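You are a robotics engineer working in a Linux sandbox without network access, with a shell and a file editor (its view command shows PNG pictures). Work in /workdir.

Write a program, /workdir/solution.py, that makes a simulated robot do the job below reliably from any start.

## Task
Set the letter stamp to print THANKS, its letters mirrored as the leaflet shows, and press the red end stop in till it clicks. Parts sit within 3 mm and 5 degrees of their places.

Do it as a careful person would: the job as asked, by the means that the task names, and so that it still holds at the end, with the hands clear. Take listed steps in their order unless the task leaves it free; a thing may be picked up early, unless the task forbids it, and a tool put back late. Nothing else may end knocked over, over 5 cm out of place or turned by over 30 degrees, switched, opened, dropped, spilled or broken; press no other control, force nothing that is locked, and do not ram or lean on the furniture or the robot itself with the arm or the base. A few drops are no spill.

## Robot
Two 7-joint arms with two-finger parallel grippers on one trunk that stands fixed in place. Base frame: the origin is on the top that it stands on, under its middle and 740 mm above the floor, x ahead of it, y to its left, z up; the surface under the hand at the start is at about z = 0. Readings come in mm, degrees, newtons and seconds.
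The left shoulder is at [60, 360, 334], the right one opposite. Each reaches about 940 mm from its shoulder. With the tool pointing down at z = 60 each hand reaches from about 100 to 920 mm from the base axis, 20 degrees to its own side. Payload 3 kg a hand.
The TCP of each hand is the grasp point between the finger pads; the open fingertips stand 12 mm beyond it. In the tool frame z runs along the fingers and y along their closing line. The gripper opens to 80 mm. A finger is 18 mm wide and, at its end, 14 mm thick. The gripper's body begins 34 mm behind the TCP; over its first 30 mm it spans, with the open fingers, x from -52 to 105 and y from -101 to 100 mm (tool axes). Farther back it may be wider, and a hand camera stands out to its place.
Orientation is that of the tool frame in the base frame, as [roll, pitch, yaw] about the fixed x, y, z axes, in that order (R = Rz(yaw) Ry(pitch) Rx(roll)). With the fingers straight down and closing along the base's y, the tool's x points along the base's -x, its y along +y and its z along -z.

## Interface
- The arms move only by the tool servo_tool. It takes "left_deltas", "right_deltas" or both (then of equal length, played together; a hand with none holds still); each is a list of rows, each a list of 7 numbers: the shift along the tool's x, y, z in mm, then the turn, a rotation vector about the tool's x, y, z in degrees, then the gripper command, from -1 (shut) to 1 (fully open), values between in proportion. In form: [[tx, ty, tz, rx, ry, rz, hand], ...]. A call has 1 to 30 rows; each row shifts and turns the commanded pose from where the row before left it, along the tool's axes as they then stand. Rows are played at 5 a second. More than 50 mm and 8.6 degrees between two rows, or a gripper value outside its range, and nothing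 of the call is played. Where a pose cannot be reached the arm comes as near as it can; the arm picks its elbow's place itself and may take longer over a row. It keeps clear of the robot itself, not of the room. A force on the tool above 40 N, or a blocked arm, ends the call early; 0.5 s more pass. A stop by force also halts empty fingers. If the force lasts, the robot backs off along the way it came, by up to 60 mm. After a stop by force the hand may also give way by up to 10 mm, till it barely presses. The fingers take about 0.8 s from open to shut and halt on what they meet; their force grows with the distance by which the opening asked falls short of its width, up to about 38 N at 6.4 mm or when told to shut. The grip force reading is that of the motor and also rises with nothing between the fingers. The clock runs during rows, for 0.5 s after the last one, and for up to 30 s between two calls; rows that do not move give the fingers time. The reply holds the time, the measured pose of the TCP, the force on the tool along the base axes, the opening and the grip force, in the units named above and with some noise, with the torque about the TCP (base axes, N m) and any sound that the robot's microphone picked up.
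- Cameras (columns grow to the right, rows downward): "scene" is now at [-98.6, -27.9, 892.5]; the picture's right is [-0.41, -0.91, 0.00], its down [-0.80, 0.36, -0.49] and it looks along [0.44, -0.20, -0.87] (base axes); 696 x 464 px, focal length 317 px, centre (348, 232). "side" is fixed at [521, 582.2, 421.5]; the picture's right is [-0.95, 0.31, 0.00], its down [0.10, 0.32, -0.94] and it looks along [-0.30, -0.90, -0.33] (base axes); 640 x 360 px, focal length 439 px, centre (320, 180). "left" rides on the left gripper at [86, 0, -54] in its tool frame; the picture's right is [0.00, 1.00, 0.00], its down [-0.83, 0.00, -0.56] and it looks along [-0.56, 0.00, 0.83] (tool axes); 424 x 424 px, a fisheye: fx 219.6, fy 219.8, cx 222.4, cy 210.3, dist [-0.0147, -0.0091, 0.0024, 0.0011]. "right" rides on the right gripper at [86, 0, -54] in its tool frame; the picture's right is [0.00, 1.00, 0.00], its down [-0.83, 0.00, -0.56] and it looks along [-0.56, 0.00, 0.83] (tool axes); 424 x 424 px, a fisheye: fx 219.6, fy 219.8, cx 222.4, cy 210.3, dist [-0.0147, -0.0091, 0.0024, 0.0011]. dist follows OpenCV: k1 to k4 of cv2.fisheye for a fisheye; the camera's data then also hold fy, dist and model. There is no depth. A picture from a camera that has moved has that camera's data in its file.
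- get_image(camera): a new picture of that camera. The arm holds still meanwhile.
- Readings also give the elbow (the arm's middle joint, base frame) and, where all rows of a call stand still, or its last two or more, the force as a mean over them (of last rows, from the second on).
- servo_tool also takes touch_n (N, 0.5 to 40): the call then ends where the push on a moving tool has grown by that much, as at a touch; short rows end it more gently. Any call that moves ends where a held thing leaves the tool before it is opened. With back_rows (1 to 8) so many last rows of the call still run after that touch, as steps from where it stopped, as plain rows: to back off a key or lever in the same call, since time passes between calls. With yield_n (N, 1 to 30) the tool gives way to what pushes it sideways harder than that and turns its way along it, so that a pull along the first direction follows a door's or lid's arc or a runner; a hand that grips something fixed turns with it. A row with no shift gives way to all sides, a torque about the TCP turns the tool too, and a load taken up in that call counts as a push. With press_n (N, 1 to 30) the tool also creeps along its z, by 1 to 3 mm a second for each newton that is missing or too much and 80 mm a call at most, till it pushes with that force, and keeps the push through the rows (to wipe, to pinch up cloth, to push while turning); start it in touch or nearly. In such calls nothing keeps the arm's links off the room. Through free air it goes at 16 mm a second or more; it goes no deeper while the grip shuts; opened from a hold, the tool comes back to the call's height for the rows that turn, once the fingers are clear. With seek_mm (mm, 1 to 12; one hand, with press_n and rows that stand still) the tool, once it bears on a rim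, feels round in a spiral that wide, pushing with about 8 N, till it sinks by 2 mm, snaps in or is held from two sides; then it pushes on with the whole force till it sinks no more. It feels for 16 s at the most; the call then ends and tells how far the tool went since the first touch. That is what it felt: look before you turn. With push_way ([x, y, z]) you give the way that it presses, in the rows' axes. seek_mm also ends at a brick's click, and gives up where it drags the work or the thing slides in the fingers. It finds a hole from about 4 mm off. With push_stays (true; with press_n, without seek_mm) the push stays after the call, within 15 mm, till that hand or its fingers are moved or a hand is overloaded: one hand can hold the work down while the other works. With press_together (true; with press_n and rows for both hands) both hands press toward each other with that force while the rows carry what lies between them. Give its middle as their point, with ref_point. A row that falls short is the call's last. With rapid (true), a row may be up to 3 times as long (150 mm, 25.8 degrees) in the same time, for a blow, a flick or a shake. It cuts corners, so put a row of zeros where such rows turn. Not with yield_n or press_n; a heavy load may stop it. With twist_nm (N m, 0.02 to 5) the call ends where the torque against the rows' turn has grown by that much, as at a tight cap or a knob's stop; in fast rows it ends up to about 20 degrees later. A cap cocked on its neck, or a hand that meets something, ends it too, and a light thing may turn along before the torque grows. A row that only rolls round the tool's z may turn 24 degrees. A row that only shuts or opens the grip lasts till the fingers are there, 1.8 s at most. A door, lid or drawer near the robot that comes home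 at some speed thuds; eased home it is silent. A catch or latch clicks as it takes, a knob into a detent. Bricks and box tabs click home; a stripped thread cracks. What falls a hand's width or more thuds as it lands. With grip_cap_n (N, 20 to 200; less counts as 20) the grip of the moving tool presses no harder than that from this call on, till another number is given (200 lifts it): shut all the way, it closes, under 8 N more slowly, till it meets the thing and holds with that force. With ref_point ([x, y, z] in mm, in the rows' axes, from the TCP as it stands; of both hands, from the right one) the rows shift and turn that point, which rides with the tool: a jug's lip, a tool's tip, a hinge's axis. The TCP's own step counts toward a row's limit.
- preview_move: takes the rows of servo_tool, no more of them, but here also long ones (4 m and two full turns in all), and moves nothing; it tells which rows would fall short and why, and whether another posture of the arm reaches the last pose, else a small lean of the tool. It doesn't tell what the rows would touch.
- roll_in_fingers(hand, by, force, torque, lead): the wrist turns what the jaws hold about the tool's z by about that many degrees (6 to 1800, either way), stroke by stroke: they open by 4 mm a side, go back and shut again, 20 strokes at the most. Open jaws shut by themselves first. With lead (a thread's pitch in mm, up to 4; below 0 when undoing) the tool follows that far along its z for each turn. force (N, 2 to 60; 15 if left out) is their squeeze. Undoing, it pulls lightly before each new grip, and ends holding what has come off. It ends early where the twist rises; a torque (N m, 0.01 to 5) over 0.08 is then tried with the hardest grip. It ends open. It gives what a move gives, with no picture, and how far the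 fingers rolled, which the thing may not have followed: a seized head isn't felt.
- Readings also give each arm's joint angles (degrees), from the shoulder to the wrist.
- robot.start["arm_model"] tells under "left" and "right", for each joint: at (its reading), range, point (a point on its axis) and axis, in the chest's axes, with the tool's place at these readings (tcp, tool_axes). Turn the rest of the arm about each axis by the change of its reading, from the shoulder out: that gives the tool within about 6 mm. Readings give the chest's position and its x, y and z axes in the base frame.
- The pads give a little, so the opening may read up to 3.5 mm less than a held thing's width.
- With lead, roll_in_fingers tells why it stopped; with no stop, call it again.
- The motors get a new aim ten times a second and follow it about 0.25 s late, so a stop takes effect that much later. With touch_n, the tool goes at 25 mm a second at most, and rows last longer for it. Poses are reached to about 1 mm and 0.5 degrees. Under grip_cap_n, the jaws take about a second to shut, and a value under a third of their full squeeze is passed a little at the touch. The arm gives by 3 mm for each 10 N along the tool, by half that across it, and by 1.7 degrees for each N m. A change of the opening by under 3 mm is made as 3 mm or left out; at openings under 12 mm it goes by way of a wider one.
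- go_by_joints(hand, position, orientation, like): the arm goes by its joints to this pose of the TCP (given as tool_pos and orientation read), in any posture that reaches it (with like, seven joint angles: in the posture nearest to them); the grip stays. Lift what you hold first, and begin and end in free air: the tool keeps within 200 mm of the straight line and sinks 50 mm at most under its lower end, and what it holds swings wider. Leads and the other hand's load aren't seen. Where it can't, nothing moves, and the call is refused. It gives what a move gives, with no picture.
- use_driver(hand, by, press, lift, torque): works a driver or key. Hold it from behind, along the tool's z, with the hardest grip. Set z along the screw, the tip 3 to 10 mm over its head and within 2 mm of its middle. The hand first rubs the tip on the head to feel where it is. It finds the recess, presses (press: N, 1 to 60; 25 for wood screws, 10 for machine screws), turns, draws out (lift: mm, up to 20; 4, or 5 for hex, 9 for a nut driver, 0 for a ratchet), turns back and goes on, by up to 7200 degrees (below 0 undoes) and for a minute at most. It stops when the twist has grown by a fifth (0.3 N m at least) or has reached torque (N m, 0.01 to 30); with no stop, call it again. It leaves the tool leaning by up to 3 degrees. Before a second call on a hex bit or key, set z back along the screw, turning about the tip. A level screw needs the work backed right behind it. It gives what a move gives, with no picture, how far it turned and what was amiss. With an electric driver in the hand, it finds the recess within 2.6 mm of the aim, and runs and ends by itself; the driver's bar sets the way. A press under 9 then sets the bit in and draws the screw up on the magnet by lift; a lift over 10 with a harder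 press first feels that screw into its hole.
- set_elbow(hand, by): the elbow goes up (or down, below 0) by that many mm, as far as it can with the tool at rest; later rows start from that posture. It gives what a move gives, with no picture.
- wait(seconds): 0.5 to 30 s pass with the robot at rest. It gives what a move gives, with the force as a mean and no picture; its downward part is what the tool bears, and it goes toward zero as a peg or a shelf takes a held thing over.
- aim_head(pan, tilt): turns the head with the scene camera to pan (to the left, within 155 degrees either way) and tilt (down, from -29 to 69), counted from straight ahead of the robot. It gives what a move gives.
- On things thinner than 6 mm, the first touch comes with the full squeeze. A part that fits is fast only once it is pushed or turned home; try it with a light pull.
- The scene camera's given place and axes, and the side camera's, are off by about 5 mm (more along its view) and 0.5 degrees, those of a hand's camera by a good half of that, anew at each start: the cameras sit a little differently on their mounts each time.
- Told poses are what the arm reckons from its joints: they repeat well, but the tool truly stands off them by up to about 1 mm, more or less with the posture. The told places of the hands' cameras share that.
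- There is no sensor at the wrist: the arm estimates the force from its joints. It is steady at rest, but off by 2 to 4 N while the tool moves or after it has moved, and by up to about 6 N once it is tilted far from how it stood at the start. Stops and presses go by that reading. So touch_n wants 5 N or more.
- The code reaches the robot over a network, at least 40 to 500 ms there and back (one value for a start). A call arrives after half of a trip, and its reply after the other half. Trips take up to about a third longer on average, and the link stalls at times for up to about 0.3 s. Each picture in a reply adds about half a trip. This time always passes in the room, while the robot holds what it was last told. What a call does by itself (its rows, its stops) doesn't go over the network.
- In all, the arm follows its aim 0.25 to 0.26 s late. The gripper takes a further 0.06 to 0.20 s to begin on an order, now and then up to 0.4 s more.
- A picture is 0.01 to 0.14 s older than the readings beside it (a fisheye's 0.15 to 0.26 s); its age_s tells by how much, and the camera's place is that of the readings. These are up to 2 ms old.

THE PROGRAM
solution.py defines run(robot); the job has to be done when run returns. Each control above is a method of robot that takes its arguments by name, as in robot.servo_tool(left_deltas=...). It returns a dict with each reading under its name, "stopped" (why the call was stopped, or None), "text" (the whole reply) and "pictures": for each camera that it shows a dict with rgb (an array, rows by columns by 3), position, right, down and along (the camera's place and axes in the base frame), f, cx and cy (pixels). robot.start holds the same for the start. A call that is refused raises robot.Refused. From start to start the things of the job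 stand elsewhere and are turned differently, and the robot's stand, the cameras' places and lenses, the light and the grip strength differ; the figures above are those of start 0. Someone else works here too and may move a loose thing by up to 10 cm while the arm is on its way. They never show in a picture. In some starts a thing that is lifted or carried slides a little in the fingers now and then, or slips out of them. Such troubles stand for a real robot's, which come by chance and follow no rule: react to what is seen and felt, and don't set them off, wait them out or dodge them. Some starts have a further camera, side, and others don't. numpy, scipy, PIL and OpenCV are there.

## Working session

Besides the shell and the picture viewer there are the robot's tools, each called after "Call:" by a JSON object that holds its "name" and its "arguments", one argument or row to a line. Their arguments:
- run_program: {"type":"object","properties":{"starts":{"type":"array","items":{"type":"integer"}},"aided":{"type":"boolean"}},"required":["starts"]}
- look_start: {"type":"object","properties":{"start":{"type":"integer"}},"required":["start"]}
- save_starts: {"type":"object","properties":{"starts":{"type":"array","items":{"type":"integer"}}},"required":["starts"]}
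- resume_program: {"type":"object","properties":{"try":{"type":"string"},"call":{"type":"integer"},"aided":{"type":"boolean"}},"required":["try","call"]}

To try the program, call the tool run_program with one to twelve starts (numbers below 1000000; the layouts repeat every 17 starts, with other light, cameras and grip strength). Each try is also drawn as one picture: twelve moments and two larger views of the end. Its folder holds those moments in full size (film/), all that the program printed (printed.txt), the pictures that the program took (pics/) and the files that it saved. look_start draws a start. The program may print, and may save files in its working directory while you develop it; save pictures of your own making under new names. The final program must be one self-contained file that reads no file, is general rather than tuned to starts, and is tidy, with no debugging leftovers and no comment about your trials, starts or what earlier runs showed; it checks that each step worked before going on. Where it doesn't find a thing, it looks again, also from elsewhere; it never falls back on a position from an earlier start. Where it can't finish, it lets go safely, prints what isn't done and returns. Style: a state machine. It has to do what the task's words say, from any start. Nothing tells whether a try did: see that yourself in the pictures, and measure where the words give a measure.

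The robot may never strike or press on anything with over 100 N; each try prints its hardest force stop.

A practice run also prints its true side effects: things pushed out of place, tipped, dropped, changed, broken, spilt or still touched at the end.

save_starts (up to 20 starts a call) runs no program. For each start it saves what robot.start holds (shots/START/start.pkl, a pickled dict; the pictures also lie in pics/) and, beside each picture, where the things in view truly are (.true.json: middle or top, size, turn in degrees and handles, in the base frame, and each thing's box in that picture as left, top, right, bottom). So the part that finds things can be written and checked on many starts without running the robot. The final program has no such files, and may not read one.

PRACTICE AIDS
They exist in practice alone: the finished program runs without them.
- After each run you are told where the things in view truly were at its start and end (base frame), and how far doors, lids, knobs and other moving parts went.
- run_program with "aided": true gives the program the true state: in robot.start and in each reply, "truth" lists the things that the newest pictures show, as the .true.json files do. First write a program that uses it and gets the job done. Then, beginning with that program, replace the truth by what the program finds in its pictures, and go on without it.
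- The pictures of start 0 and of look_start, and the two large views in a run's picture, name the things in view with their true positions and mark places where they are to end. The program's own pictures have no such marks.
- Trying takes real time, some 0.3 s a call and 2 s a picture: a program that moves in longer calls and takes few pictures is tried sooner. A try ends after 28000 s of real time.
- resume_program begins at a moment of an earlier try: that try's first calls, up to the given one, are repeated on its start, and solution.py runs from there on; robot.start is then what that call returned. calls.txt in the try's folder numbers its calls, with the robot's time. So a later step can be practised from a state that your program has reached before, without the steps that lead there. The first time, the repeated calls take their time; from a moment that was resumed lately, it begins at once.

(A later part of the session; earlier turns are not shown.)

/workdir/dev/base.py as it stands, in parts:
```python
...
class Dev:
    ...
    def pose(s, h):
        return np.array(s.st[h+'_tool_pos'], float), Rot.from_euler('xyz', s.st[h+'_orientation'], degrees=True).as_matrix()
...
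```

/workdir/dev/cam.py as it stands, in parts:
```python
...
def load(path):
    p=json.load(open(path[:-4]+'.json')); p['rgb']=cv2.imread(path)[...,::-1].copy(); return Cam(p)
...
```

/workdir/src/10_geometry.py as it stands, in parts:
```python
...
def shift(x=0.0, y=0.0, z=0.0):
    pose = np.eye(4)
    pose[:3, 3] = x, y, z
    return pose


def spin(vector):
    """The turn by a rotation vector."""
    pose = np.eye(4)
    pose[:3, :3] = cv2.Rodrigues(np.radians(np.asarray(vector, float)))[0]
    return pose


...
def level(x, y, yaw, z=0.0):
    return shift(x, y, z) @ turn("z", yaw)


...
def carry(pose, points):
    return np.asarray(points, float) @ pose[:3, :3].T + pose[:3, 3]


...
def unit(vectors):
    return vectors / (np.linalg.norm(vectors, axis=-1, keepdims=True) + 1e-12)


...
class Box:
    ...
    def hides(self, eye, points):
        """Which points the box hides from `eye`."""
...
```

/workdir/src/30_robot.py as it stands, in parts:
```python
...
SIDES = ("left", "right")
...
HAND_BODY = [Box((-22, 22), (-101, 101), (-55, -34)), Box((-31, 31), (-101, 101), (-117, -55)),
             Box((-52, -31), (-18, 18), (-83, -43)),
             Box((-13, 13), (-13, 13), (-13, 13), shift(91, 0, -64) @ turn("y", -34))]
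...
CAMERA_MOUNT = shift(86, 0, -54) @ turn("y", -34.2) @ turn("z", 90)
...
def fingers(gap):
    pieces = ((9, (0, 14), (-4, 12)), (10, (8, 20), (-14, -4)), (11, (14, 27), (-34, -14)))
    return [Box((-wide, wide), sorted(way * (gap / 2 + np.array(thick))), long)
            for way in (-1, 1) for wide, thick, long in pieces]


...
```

Call:
{"name": "run_program", "arguments": {
  "starts": [14,3,7],
  "aided": true
}}

```text
start 14: the program ran to its end; ended at 201 s after 161 calls; force stops 0; side effects: none; picture: runs/005_start14/film.png
truly, at the start (base frame, mm): letter t block middle [243.0, 30.0, 15.0], turned 69.0 degrees; letter h block middle [179.0, -204.0, 15.0], turned 41.0 degrees; letter a block middle [407.0, -269.0, 15.0], turned -8.0 degrees; letter n block middle [236.0, -83.0, 15.0], turned 157.0 degrees; letter k block middle [403.0, -136.0, 15.0], turned 72.0 degrees; letter s block middle [340.0, 88.0, 15.0], turned 126.0 degrees; end stop middle [305.0, -28.0, 8.0], turned 77.0 degrees; stamp leaflet middle [598.0, -167.0, 133.0], turned -83.0 degrees; letter e block middle [335.0, 38.0, 15.0], turned -96.0 degrees; stamp holder middle [325.0, -172.0, 41.0], turned -90.0 degrees; gold diamond middle [410.0, 213.0, 13.0], turned -96.0 degrees; letter r block middle [265.0, -377.0, 15.0], turned -86.0 degrees; beige diamond middle [335.0, 213.0, 8.0], turned -83.0 degrees; gold diamond middle [410.0, 298.0, 13.0], turned -111.0 degrees
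truly, at the end (base frame, mm): letter t block middle [243.0, 30.0, 15.0], turned 69.0 degrees; letter h block middle [179.0, -204.0, 15.0], turned 41.0 degrees; letter a block middle [407.0, -269.0, 15.0], turned -8.0 degrees; letter n block middle [236.0, -83.0, 15.0], turned 157.0 degrees; letter k block middle [403.0, -136.0, 15.0], turned 72.0 degrees; letter s block middle [340.0, 88.0, 15.0], turned 126.0 degrees; end stop middle [305.0, -28.0, 8.0], turned 77.0 degrees
7 [ 76.  26.  -0. 131.   0.  23. -45.] err [ 0.12  0.05 -0.2 ] 0.6
left 2 cpu 0.06 t 76.8 [ 66.  22.  -1. 139.   1.  19.  65.] err [0.  0.2 0.1] 0.3
left 3 cpu 0.34 t 86.3 [  31.   17.   27.  152.  -31.   15. -183.] err [-0.   0.  -0.4] 0.6
no view letter k block
left 2 cpu 0.1 t 94.3 [ 54.  36.  -0. 111.   1.  33.  53.] err [ 0.3 -0.  -0.5] 1.0
no view letter k block
left 2 cpu 0.07 t 99.0 [ 49.  18.   2. 146.  -2.  16. -37.] err [-0.2  0.   0.5] 1.8
left 2 cpu 0.06 t 103.3 [ 43.  15.  -1. 153.   1.  12.  41.] err [-0.7  0.2  0.2] 0.4
left 2 cpu 0.08 t 107.2 [ 76.  12. -31. 163.  39.   9.  97.] err [-0.5  0.5 -0.6] 1.2
no view end stop
left 2 cpu 0.08 t 110.7 [ 53.  17.  -0. 149.   0.  14.  83.] err [ 0.24  0.14 -0.1 ] 0.5
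left 2 cpu 0.17 t 115.2 [113.  25. -50. 151.  57.  23. 101.] err [-0.4 -0.2  0.1] 3.2
left 4 cpu 0.6 t 123.1 [ 56.  22.  -0. 139.   0.  19. -35.] err [0.1 0.8 0.3] 0.8
left 3 cpu 0.24 t 129.3 [ 47.  18.   0. 148.  -0.  15.  47.] err [-0.1  0.4  0.1] 0.4
left 2 cpu 0.12 t 133.3 [ 91.  16. -38. 157.  45.  14.  99.] err [-0.3  0.1 -0.5] 3.1
left 1 cpu 0.05 t 139.9 [  0. -30.   0.  95.   0. 100.   0.] err [-0.93 -0.3   0.46] 0.2
right 1 cpu 0.02 t 143.6 [ 17. -10.   9. 145.  11.  63.  19.] err [ 0.15 -0.4   0.31] 3.7
right 1 cpu 0.02 t 146.7 [ 25.  10.  21. 123.  12.  63.  39.] err [ 0.44 -0.8   0.1 ] 2.1
right 1 cpu 0.02 t 150.0 [ -0. -17.  -2. 152.  -1.  65.  -1.] err [ 0.54 -0.4  -0.18] 0.3
right 1 cpu 0.03 t 154.6 [-30. -43.  76. 168.  64.  47.  77.] err [-0.7  0.1  0.2] 2.2
no view holder
right 1 cpu 0.04 t 158.7 [ 12.  -2.  17. 157.   2.  26.  27.] err [0.3 0.4 0.4] 2.6
right 1 cpu 0.02 t 161.2 [  2.   5.  24. 144.  12.  60.  17.] err [-0.29  0.4   0.45] 6.2
right 1 cpu 0.03 t 164.5 [ 37. -10.   4. 166.   2.  24. -51.] err [ 0.   0.4 -0.3] 0.9
right 1 cpu 0.02 t 167.1 [ 31.   5.  21. 144. -23.  59. -21.] err [-0.53 -0.2   0.08] 6.6
no view holder
right 1 cpu 0.04 t 172.2 [ -23.  -31.   70.  162. -140.  -11.   11.] err [-0.21  0.1  -0.08] 11.1
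right 1 cpu 0.05 t 177.9 [  2.   9.   1. 164.  -1.   7.  93.] err [-0.3 -0.3  0.1] 0.7
right 2 cpu 0.05 t 181.9 [  0.  13.  10. 157. -13.  10.  23.] err [-0.5 -0.2  0. ] 2.0
no view letter a block
no view letter r block
right 2 cpu 0.28 t 190.0 [ -13.   14.   33.  160.  139.  -11. -151.] err [-0.13  0.39  0.2 ] 7.8
right 1 cpu 0.03 t 192.5 [  -9.   13.   42.  164.  128.  -11. -187.] err [-0.   0.  -0.5] 8.5
right 2 cpu 0.39 t 201.0 [  0. -30.   0.  95.   0. 100.   0.] err [ 0.33 -0.5  -0.61] 0.4

start 3: the program ran to its end; ended at 297 s after 170 calls; force stops 0; side effects: none; picture: runs/005_start3/film.png
truly, at the start (base frame, mm): letter t block middle [205.0, -116.0, 15.0], turned 6.0 degrees; letter h block middle [221.0, -392.0, 15.0], turned 176.0 degrees; letter a block middle [433.0, -240.0, 15.0], turned -32.0 degrees; letter n block middle [278.0, 72.0, 15.0], turned -161.0 degrees; letter k block middle [315.0, -375.0, 15.0], turned 116.0 degrees; letter s block middle [145.0, -244.0, 15.0], turned -48.0 degrees; end stop middle [429.0, -136.0, 8.0], turned 127.0 degrees; letter r block middle [265.0, -377.0, 15.0], turned -86.0 degrees; stamp leaflet middle [600.0, -240.0, 133.0], turned -92.0 degrees; stamp holder middle [325.0, -172.0, 41.0], turned -90.0 degrees; letter e block middle [335.0, 38.0, 15.0], turned -96.0 degrees; gold diamond middle [410.0, 213.0, 13.0], turned -96.0 degrees
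truly, at the end (base frame, mm): letter t block middle [205.0, -116.0, 15.0], turned 6.0 degrees; letter h block middle [221.0, -392.0, 15.0], turned 176.0 degrees; letter a block middle [433.0, -240.0, 15.0], turned -32.0 degrees; letter n block middle [278.0, 72.0, 15.0], turned -161.0 degrees; letter k block middle [315.0, -375.0, 15.0], turned 116.0 degrees; letter s block middle [145.0, -244.0, 15.0], turned -48.0 degrees; end stop middle [429.0, -136.0, 8.0], turned 127.0 degrees
9.   1.   9.  49.] err [-0.1  0.2  0.5] 0.4
left 1 cpu 0.06 t 127.5 [ 17.  24.  37. 144. 138. -21.   1.] err [-0.3 -0.  -0.2] 3.4
no view letter s block
the left arm was refused a move: it found no way there; nothing moved
no view letter s block
left 2 cpu 0.06 t 146.1 [  75.   27.    5.  129.   -6.   24. -185.] err [-0.1  0.1  0.2] 4.9
left 3 cpu 0.1 t 156.5 [ 57.  45.  -0.  95.   0.  40. -33.] err [ 0.1 -0.3 -0.2] 0.5
left 2 cpu 0.05 t 162.9 [ 52.  38.  -1. 107.   1.  34.  51.] err [-0.3  0.8  0.4] 0.3
left 3 cpu 0.18 t 170.1 [100.  45. -50. 120.  55.  41. 103.] err [-0.2 -0.7 -0.1] 0.3
left 3 cpu 0.6 t 181.3 [ 56.  22.  -0. 139.   0.  19. -35.] err [-0.1  0.4  0. ] 1.3
left 2 cpu 0.26 t 187.8 [ 47.  18.   0. 148.  -0.  15.  47.] err [-0.5  0.2  0.6] 0.7
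left 2 cpu 0.11 t 193.8 [ 91.  16. -38. 157.  45.  14.  99.] err [-0.5 -0.2 -0.2] 2.5
left 1 cpu 0.05 t 201.9 [  0. -30.   0.  95.   0. 100.   0.] err [0.66 0.1  0.24] 0.4
right 1 cpu 0.02 t 206.0 [ 17. -10.   9. 145.  11.  63.  19.] err [0.68 0.3  0.29] 3.9
right 1 cpu 0.02 t 210.6 [ 25.  10.  21. 123.  12.  63.  39.] err [ 0.37 -0.9   0.29] 2.2
right 1 cpu 0.02 t 216.2 [ -0. -17.  -2. 152.  -1.  65.  -1.] err [-0.41  0.9  -0.21] 0.6
right 1 cpu 0.03 t 223.6 [-30. -43.  76. 168.  64.  47.  77.] err [ 0.3  0.5 -0. ] 2.2
no view holder
right 1 cpu 0.04 t 229.8 [ 12.  -2.  17. 157.   2.  26.  27.] err [-0.3  0.5  0.1] 1.3
right 1 cpu 0.02 t 233.7 [  2.   5.  24. 144.  12.  60.  17.] err [-0.14 -0.1   0.19] 7.4
right 1 cpu 0.03 t 238.4 [ 37. -10.   4. 166.   2.  24. -51.] err [ 0.  -0.1  0.2] 1.6
right 1 cpu 0.03 t 242.5 [ 31.   5.  21. 144. -23.  59. -21.] err [-0.19 -0.2   0.28] 6.0
no view holder
right 1 cpu 0.04 t 249.4 [ -23.  -31.   70.  162. -140.  -11.   11.] err [0.14 0.6  0.12] 6.7
no view letter h block
the right arm was refused a move: it found no way there; nothing moved
no view letter h block
right 1 cpu 0.03 t 263.2 [  -9.   12.   32.  163.  139.  -10. -177.] err [-0.01  0.23  0.1 ] 8.2
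no view letter k block
right 2 cpu 0.07 t 268.7 [ -24.   20.   30.  147.  146.  -18. -143.] err [ 0.2  0.  -0.3] 2.5
right 2 cpu 0.07 t 274.6 [ -23.   21.   50.  156.  123.  -19. -189.] err [ 0.4  0.5 -0.3] 3.5
no view letter r block
right 2 cpu 0.09 t 280.2 [ -13.   14.   32.  160.  141.  -11. -153.] err [ 0.34 -0.03  0.9 ] 9.9
right 2 cpu 0.19 t 286.3 [  -9.   13.   42.  164.  128.  -11. -187.] err [-0.   0.6 -0.4] 6.9
right 2 cpu 0.42 t 297.2 [  0. -30.   0.  95.   0. 100.   0.] err [ 0.39 -0.5  -0.41] 0.5

start 7: the program ran to its end; ended at 202 s after 160 calls; force stops 0; side effects: none; picture: runs/005_start7/film.png
truly, at the start (base frame, mm): letter t block middle [186.0, -82.0, 15.0], turned 36.0 degrees; letter h block middle [308.0, -437.0, 15.0], turned -123.0 degrees; letter a block middle [383.0, -345.0, 15.0], turned -137.0 degrees; letter n block middle [168.0, -198.0, 15.0], turned 37.0 degrees; letter k block middle [432.0, -164.0, 15.0], turned 0.0 degrees; letter s block middle [216.0, 61.0, 15.0], turned 124.0 degrees; end stop middle [230.0, -219.0, 8.0], turned 68.0 degrees; stamp leaflet middle [579.0, -228.0, 133.0], turned -92.0 degrees; letter r block middle [265.0, -377.0, 15.0], turned -86.0 degrees; stamp holder middle [325.0, -172.0, 41.0], turned -90.0 degrees; letter e block middle [335.0, 38.0, 15.0], turned -96.0 degrees
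truly, at the end (base frame, mm): letter t block middle [186.0, -82.0, 15.0], turned 36.0 degrees; letter h block middle [308.0, -437.0, 15.0], turned -123.0 degrees; letter a block middle [383.0, -345.0, 15.0], turned -137.0 degrees; letter n block middle [168.0, -198.0, 15.0], turned 37.0 degrees; letter k block middle [432.0, -164.0, 15.0], turned 0.0 degrees; letter s block middle [216.0, 61.0, 15.0], turned 124.0 degrees; end stop middle [230.0, -219.0, 8.0], turned 68.0 degrees
52.  42.   0. 101.  -0.  37.  53.] err [ 0.4 -0.2  0.6] 0.2
no view letter k block
left 3 cpu 0.17 t 75.7 [ 59.  14.   6. 154.  -8.  12. -17.] err [ 0.4 -0.1  0.2] 2.6
left 2 cpu 0.05 t 80.0 [ 58.   9.   0. 164.  -0.   7.  59.] err [-0.3  0.4  0.4] 0.7
left 2 cpu 0.13 t 85.7 [ 26.  20.  40. 151. 134. -18.  19.] err [ 0.3 -0.5 -0.2] 2.7
no view end stop
left 2 cpu 0.1 t 91.5 [ 72.  35.  -0. 113.   0.  32.  71.] err [-0.1  0.2  0.1] 0.9
left 3 cpu 0.34 t 100.6 [  75.   26.    1.  130.   -1.   23. -163.] err [ 0.27 -0.31  0.1 ] 1.2
left 3 cpu 0.41 t 110.1 [ 56.  22.  -0. 139.   0.  19. -35.] err [-0.3 -0.5  0.6] 0.9
left 2 cpu 0.25 t 114.8 [ 47.  18.   0. 148.  -0.  15.  47.] err [-0.1  0.   0.1] 0.6
left 2 cpu 0.09 t 118.9 [ 91.  16. -38. 157.  45.  14.  99.] err [ 0.1 -0.3  0.3] 2.7
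left 1 cpu 0.05 t 125.7 [  0. -30.   0.  95.   0. 100.   0.] err [-0.68 -0.8  -0.13] 0.2
right 1 cpu 0.02 t 128.8 [ 17. -10.   9. 145.  11.  63.  19.] err [ 0.09 -0.1   0.18] 3.7
right 1 cpu 0.02 t 131.1 [ 25.  10.  21. 123.  12.  63.  39.] err [-0.19  0.3  -0.24] 2.0
right 1 cpu 0.02 t 133.7 [ -0. -17.  -2. 152.  -1.  65.  -1.] err [ 0.01 -0.6  -0.48] 0.3
right 1 cpu 0.03 t 138.4 [-30. -43.  76. 168.  64.  47.  77.] err [-0.3  0.4 -0.5] 2.1
no view holder
right 1 cpu 0.04 t 142.6 [ 12.  -2.  17. 157.   2.  26.  27.] err [-0.5  0.6 -0.2] 1.0
right 1 cpu 0.02 t 145.1 [  2.   5.  24. 144.  12.  60.  17.] err [ 0.27 -0.    0.08] 7.6
right 1 cpu 0.03 t 148.4 [ 37. -10.   4. 166.   2.  24. -51.] err [ 0.  -0.1 -0.4] 1.1
right 1 cpu 0.03 t 151.0 [ 31.   5.  21. 144. -23.  59. -21.] err [ 0.08  0.1  -0.38] 6.5
no view holder
right 1 cpu 0.04 t 156.2 [ -23.  -31.   70.  162. -140.  -11.   11.] err [-0.12  0.6  -0.03] 2.7
no view letter h block
the right arm was refused a move: it found no way there; nothing moved
no view letter h block
right 1 cpu 0.05 t 161.7 [  14.   16.  -22.  152. -154.  -14.   57.] err [ 0.1 -0.  -0.1] 0.6
right 4 cpu 0.36 t 170.9 [ -8.   8.  -2. 167.   3.   5.  77.] err [ 0.3  0.2 -0.1] 3.2
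right 2 cpu 0.06 t 175.2 [  2.   9.   1. 164.  -1.   7.   3.] err [0.6 0.  0.4] 1.5
right 4 cpu 1.03 t 186.3 [  41.   22.  -34.  146. -141.  -19.   31.] err [-0.78 -0.68  0.1 ] 2.3
no view letter r block
the right arm was refused a move: it found no way there; nothing moved
no view letter r block
right 2 cpu 0.5 t 193.3 [  32.   13.  -28.  160. -146.  -10.   61.] err [-0.4  0.   0.2] 13.4
right 3 cpu 0.99 t 201.7 [  0. -30.   0.  95.   0. 100.   0.] err [ 0.44  0.   -0.22] 0.2
```

```bash
cd /workdir
cat > src/40_view.py <<'EOF'
# ---------------------------------------------------------------- pictures

# What grows across an edge, as weights on the logarithms of red, green and blue.
LIGHTER, DARKER = (1.0, 0.0, 0.0), (-1.0, 0.0, 0.0)
LESS_RED, LESS_WARM = (-1.0, 1.0, 0.0), (-1.0, 0.0, 1.0)


def outline(corners, normal, contrast, step, closed=True):
    """Samples of an edge that runs anticlockwise about `normal`, with the inside on its left.

    Each holds a point, the edge's direction, the way out and the contrast in going out.
    """
    corners = np.asarray(corners, float)
    rows = []
    for a, b in list(zip(corners, np.roll(corners, -1, 0)))[:None if closed else -1]:
        count = max(1, int(np.linalg.norm(b - a) / step))
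        along = unit(b - a)
        rows += [(a + (b - a) * (k + 0.5) / count, along, np.cross(along, normal), contrast)
                 for k in range(count)]
    return np.array(rows)


class View:
    """A picture, with the place of its camera and what the hand hides in it."""

    def __init__(self, picture, camera=None, screens=()):
        if camera is None:
            camera = shift(*picture["position"])
            camera[:3, :3] = np.array([picture[k] for k in ("right", "down", "along")]).T
        self.camera, self.screens = camera, list(screens)
        self.eye = camera[:3, 3]
        self.focal = np.array([picture["f"], picture.get("fy", picture["f"])])
        self.centre = np.array([picture["cx"], picture["cy"]])
        self.bend = picture["dist"] if picture.get("model") == "fisheye" else None
        self.rgb = cv2.GaussianBlur(np.asarray(picture["rgb"], np.float32), (0, 0), 0.6)
        self.size = np.array(self.rgb.shape[1::-1])

    def pixels(self, points):
        local = (np.asarray(points, float) - self.eye) @ self.camera[:3, :3]
        if self.bend is None:
            return local[..., :2] / np.maximum(local[..., 2:], 1e-3) * self.focal + self.centre
        off_axis = np.linalg.norm(local[..., :2], axis=-1, keepdims=True) + 1e-9
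        angle = np.arctan2(off_axis, local[..., 2:])
        angle = angle * np.polyval([*self.bend[::-1], 1], np.minimum(angle, 1.5) ** 2)
        return local[..., :2] * angle / off_axis * self.focal + self.centre

    def shows(self, points, boxes=()):
        """Which points lie in the picture, hidden neither by the hand nor by `boxes`."""
        pixels = self.pixels(points)
        seen = ((pixels > 4) & (pixels < self.size - 5)).all(-1)
        if self.bend is not None:
            seen &= np.linalg.norm(pixels - self.centre, axis=-1) < 0.97 * self.focal[0]
        for box in [*self.screens, *boxes]:
            seen &= ~box.hides(self.eye, points)
        return seen

    def sample(self, pixels, image=None):
        image = self.rgb if image is None else image
        rows = np.asarray(pixels, np.float32).reshape(-1, pixels.shape[-2], 2)
        values = cv2.remap(image, rows, None, cv2.INTER_LINEAR, borderMode=cv2.BORDER_REPLICATE)
        return values.reshape(pixels.shape[:-1] + image.shape[2:])

    def find_edges(self, pose, edges, reach):
        """Search across each edge sample: where the edge lies, its normal and its strength."""
        points = carry(pose, edges[:, 0])
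        pixels = self.pixels(points)
        along, out = (self.pixels(points + 0.2 * edges[:, k] @ pose[:3, :3].T) - pixels
                      for k in (1, 2))
        along = unit(along)
        normal = unit(out - along * (out * along).sum(1, keepdims=True))
        steps = np.arange(-reach - 1, reach + 1.1, 0.5)
        line = pixels[:, None] + steps[:, None] * normal[:, None]
        colours = np.mean([self.sample(line + k * along[:, None]) for k in (-0.8, 0, 0.8)], 0)
        slope = np.linalg.norm(colours[:, 2:] - colours[:, :-2], axis=2)
        logs = np.einsum("nsc,nc->ns", np.log(colours + 8), edges[:, 3])
        fitting = np.clip((logs[:, 2:] - logs[:, :-2]) / 0.03, 0, 1)
        merit = np.sqrt(slope) * fitting * np.exp(-0.5 * (steps[1:-1] / reach) ** 2)
        merit[:, 1:-1] *= (slope[:, 1:-1] >= slope[:, :-2]) & (slope[:, 1:-1] >= slope[:, 2:])
        peak = merit[:, 1:-1].argmax(1) + 1
        index = np.arange(len(peak))
        before, top, after = (slope[index, peak + k] for k in (-1, 0, 1))
        fine = 0.25 * (after - before) / np.maximum(2 * top - before - after, 1e-3)
        offset = steps[peak + 1] + np.clip(fine, -0.5, 0.5)
        strength = np.clip(top / 15, 0, 1) * fitting[index, peak] * (merit[index, peak] > 0)
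        return pixels + offset[:, None] * normal, normal, strength

    def fit(self, pose, edges, slack, reaches=(4, 2.5, 1.5)):
        """Move a pose, along and about its own axes, till its edges lie on the picture's.

        `slack` tells how far it may be off in each of the six. Returns the pose and the share
        of the edges that agree.
        """
        if len(edges) < 8:
            return pose, 0.0
        free = np.flatnonzero(slack)
        basis = np.diag(np.asarray(slack, float))[free]
        amounts = np.zeros(len(free))

        def moved(amounts):
            step = amounts @ basis
            return pose @ shift(*step[:3]) @ spin(step[3:])

        def misses(amounts):
            return ((self.pixels(carry(moved(amounts), edges[:, 0])) - found) * normal).sum(1)

        for reach in reaches:
            found, normal, strength = self.find_edges(moved(amounts), edges, reach)
            miss = misses(amounts)
            slopes = np.stack([(misses(amounts + 0.01 * axis) - miss) / 0.01
                               for axis in np.eye(len(free))], 1)
            change = np.zeros(len(free))
            for tolerance in np.geomspace(reach, max(0.5, reach / 4), 6):
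                weight = strength / (1 + ((miss + slopes @ change) / tolerance) ** 2)
                weighed = slopes.T * weight
                change = -np.linalg.solve(weighed @ slopes + np.eye(len(free)),
                                          weighed @ miss + amounts)
            amounts = amounts + change
        return moved(amounts), float(np.mean((np.abs(misses(amounts)) < 1) & (strength > 0.25)))


EOF
cat > dev/calib.py <<'EOF'
import sys,pickle; sys.path.insert(0,'dev')
for f in ['10_geometry','30_robot','40_view']: exec(open(f'src/{f}.py').read())
np.set_printoptions(suppress=True,precision=2,linewidth=200)
def toolpose(st,s):
    T=shift(*st[s+'_tool_pos']); T[:3,:3]=Rotation.from_euler('xyz',st[s+'_orientation'],True).as_matrix(); return T
def told(p):
    c=shift(*p['position']); R=np.array([p[k] for k in ('right','down','along')]).T; u,_,v=np.linalg.svd(R); c[:3,:3]=u@v; return c
def screens(tool,gap): return [b.moved(tool,1.5) for b in HAND_BODY[:2]+fingers(gap)]
def rim(L,W,z): return outline([(-L,-W,z),(L,-W,z),(L,W,z),(-L,W,z)],(0,0,1),LESS_RED,3)
def calib(run,side,mode,show=True,Z=75.):
    T,log=pickle.load(open(f'runs/{run}/log.pkl','rb'))
    V=[(p,st) for tag,s,p,st in log if tag=='holder' and s==side]
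    def cam(x,p,st):
        base=toolpose(st,side)@CAMERA_MOUNT if mode=='tool' else told(p)
        return base@shift(*x[:3])@spin(x[3:6])
    x=np.zeros(12); x[6:]=[325,-172,-90,84.5,20.5,Z]
    E0=rim(84.5,20.5,0)
    def pts(x,idx): return carry(level(x[6],x[7],x[8],x[11]),E0[idx,0]*[x[9]/84.5,x[10]/20.5,1])
    for reach in (9,6,4,2,1.5):
        obs=[]
        for p,st in V:
            v=View(p,cam(x,p,st),screens(toolpose(st,side),80)); H=level(x[6],x[7],x[8],x[11])
            E=E0.copy(); E[:,0]*=[x[9]/84.5,x[10]/20.5,1]
            P=carry(H,E[:,0]); ok=v.shows(P)&(((v.eye-P)*(E[:,2]@H[:3,:3].T)).sum(1)<0)
            idx=np.flatnonzero(ok); f,n,w=v.find_edges(H,E[idx],reach); obs.append((v,p,st,idx,f,n,w))
        def res(x,split=False):
            r=[]
            for v,p,st,idx,f,n,w in obs:
                v.camera=cam(x,p,st); v.eye=v.camera[:3,3]
                r.append(((v.pixels(pts(x,idx))-f)*n).sum(1)*w)
            if split: return r
            return np.concatenate(r+[x[:6]/[3,3,3,.4,.4,.4]*.5,[(x[11]-Z)*.3]])
        x=least_squares(res,x,loss='soft_l1',f_scale=0.5).x
    if show: print(run,side,mode,x,'rms',np.array([np.median(np.abs(r)) for r in res(x,True)]))
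    return x
if __name__=='__main__':
    for run in ['005_start14','005_start3','005_start7']:
        for side in SIDES:
            for mode in ['tool','told']: calib(run,side,mode)
EOF
python3 dev/calib.py
```

```text
005_start14 left tool [   1.05    0.04   -4.84   -0.23    0.24    0.36  325.09 -171.83  -90.23   84.72   20.47   74.34] rms [0.28 0.62 0.13 0.19 0.17 0.15 0.14 0.14 0.11 0.22]
005_start14 left told [   1.66   -0.39   -3.97   -0.31    0.05    0.21  326.32 -172.04  -90.19   84.26   20.33   74.08] rms [0.19 0.53 0.11 0.16 0.13 0.17 0.17 0.38 0.11 0.24]
005_start14 right tool [  -2.68    0.97    0.69    0.45    0.38   -0.    325.16 -172.33  -89.82   88.38   21.34   70.26] rms [0.66 0.29 0.64 0.16 0.17 0.38 0.22 0.28 0.39]
005_start14 right told [  -2.56    0.57    0.37    0.25    0.35   -0.01  325.97 -173.57  -89.86   88.57   21.36   69.97] rms [0.75 0.43 0.69 0.17 0.16 0.36 0.19 0.26 0.31]
005_start3 left tool [  -0.13    2.07    1.21   -0.2    -0.27   -0.04  324.65 -171.61  -90.04   84.45   20.68   74.32] rms [0.34 0.45 0.2  0.27 0.16 0.11 0.19 0.25 0.37 0.14]
005_start3 left told [  -0.12    2.31    1.95   -0.07   -0.22   -0.08  324.05 -171.35  -89.94   84.44   21.16   73.62] rms [0.49 0.51 0.16 0.44 0.12 0.4  0.31 0.3  0.18 0.39]
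005_start3 right tool [   1.2     0.68    3.81    0.33    0.17    0.25  325.6  -171.86  -89.97   85.01   21.01   73.03] rms [0.7  0.54 0.71 0.21 0.53 0.27 0.38 0.37 0.26]
005_start3 right told [   1.6     1.12    4.43    0.54    0.1     0.1   324.85 -170.5   -89.85   84.72   21.03   72.8 ] rms [0.55 0.48 0.64 0.19 0.64 0.65 0.41 0.42 0.26]
005_start7 left tool [  -0.26    0.27   -6.73   -0.86   -0.19   -0.1   325.59 -171.35  -90.01   91.95   22.07   73.79] rms [0.38 0.72 0.3  0.23 0.43 0.22 0.32 0.27 0.03 0.27]
005_start7 left told [  -0.76   -0.24   -6.58   -1.02   -0.01   -0.08  324.29 -170.91  -89.91   92.13   22.13   73.03] rms [0.39 0.65 0.19 0.2  0.44 0.15 0.33 0.24 0.03 0.24]
005_start7 right tool [   2.44    1.01    2.49   -0.15   -0.17   -0.19  325.61 -171.85  -89.99   84.02   20.29   75.65] rms [0.21 0.27 0.18 0.09 0.14 0.22 0.26 0.13 0.22]
005_start7 right told [   2.36   -0.58   -8.5    -0.98   -0.06    0.03  325.12 -170.17  -90.1    92.01   22.13   72.94] rms [0.34 0.5  0.27 0.2  0.41 0.22 0.41 0.15 0.2 ]
```

```bash
cd /workdir; ls -la . src dev runs; wc -l src/* dev/*.py
```

```text
.:
total 64
drwxr-xr-x  9 agent agent  4096 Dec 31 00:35 .
drwxr-xr-x 22 root  root   4096 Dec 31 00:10 ..
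drwxr-xr-x  2 agent agent  4096 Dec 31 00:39 dev
drwxr-xr-x  2 agent agent  4096 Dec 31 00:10 pics
drwxr-xr-x  8 agent agent  4096 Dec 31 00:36 runs
drwxr-xr-x 19 agent agent  4096 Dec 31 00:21 shots
-rw-r--r--  1 agent agent 21626 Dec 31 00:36 solution.py
drwxr-xr-x  2 agent agent  4096 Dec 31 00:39 src
drwxr-xr-x  3 agent agent  4096 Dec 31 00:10 start0
drwxr-xr-x  2 agent agent  4096 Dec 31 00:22 v

dev:
total 44
drwxr-xr-x 2 agent agent 4096 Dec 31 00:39 .
drwxr-xr-x 9 agent agent 4096 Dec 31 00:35 ..
-rw-r--r-- 1 agent agent 2190 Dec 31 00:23 base.py
-rw-r--r-- 1 agent agent 2200 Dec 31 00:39 calib.py
-rw-r--r-- 1 agent agent 2480 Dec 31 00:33 cam.py
-rw-r--r-- 1 agent agent 1499 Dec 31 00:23 e1.py
-rw-r--r-- 1 agent agent 3757 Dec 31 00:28 e2.py
-rw-r--r-- 1 agent agent 2822 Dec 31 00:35 e3.py
-rw-r--r-- 1 agent agent 2370 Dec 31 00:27 kin.py
-rw-r--r-- 1 agent agent  664 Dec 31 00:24 mont.py
-rw-r--r-- 1 agent agent 1185 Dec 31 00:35 t1.py

runs:
total 32
drwxr-xr-x 8 agent agent 4096 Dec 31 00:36 .
drwxr-xr-x 9 agent agent 4096 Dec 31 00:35 ..
drwxr-xr-x 3 agent agent 4096 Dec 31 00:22 002_start10
drwxr-xr-x 4 agent agent 4096 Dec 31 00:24 003_start0
drwxr-xr-x 4 agent agent 4096 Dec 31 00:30 004_start0
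drwxr-xr-x 4 agent agent 4096 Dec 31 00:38 005_start14
drwxr-xr-x 4 agent agent 4096 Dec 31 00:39 005_start3
drwxr-xr-x 4 agent agent 4096 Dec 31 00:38 005_start7

src:
total 36
drwxr-xr-x 2 agent agent  4096 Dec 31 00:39 .
drwxr-xr-x 9 agent agent  4096 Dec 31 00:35 ..
-rw-r--r-- 1 agent agent  3597 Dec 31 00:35 10_geometry.py
-rw-r--r-- 1 agent agent 11872 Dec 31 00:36 30_robot.py
-rw-r--r-- 1 agent agent  6099 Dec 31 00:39 40_view.py
-rw-r--r-- 1 agent agent  3335 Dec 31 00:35 50_arm.py
  123 src/10_geometry.py
  241 src/30_robot.py
  120 src/40_view.py
   83 src/50_arm.py
   44 dev/base.py
   39 dev/calib.py
   45 dev/cam.py
   27 dev/e1.py
   63 dev/e2.py
   46 dev/e3.py
   42 dev/kin.py
   14 dev/mont.py
   20 dev/t1.py
  907 total
```

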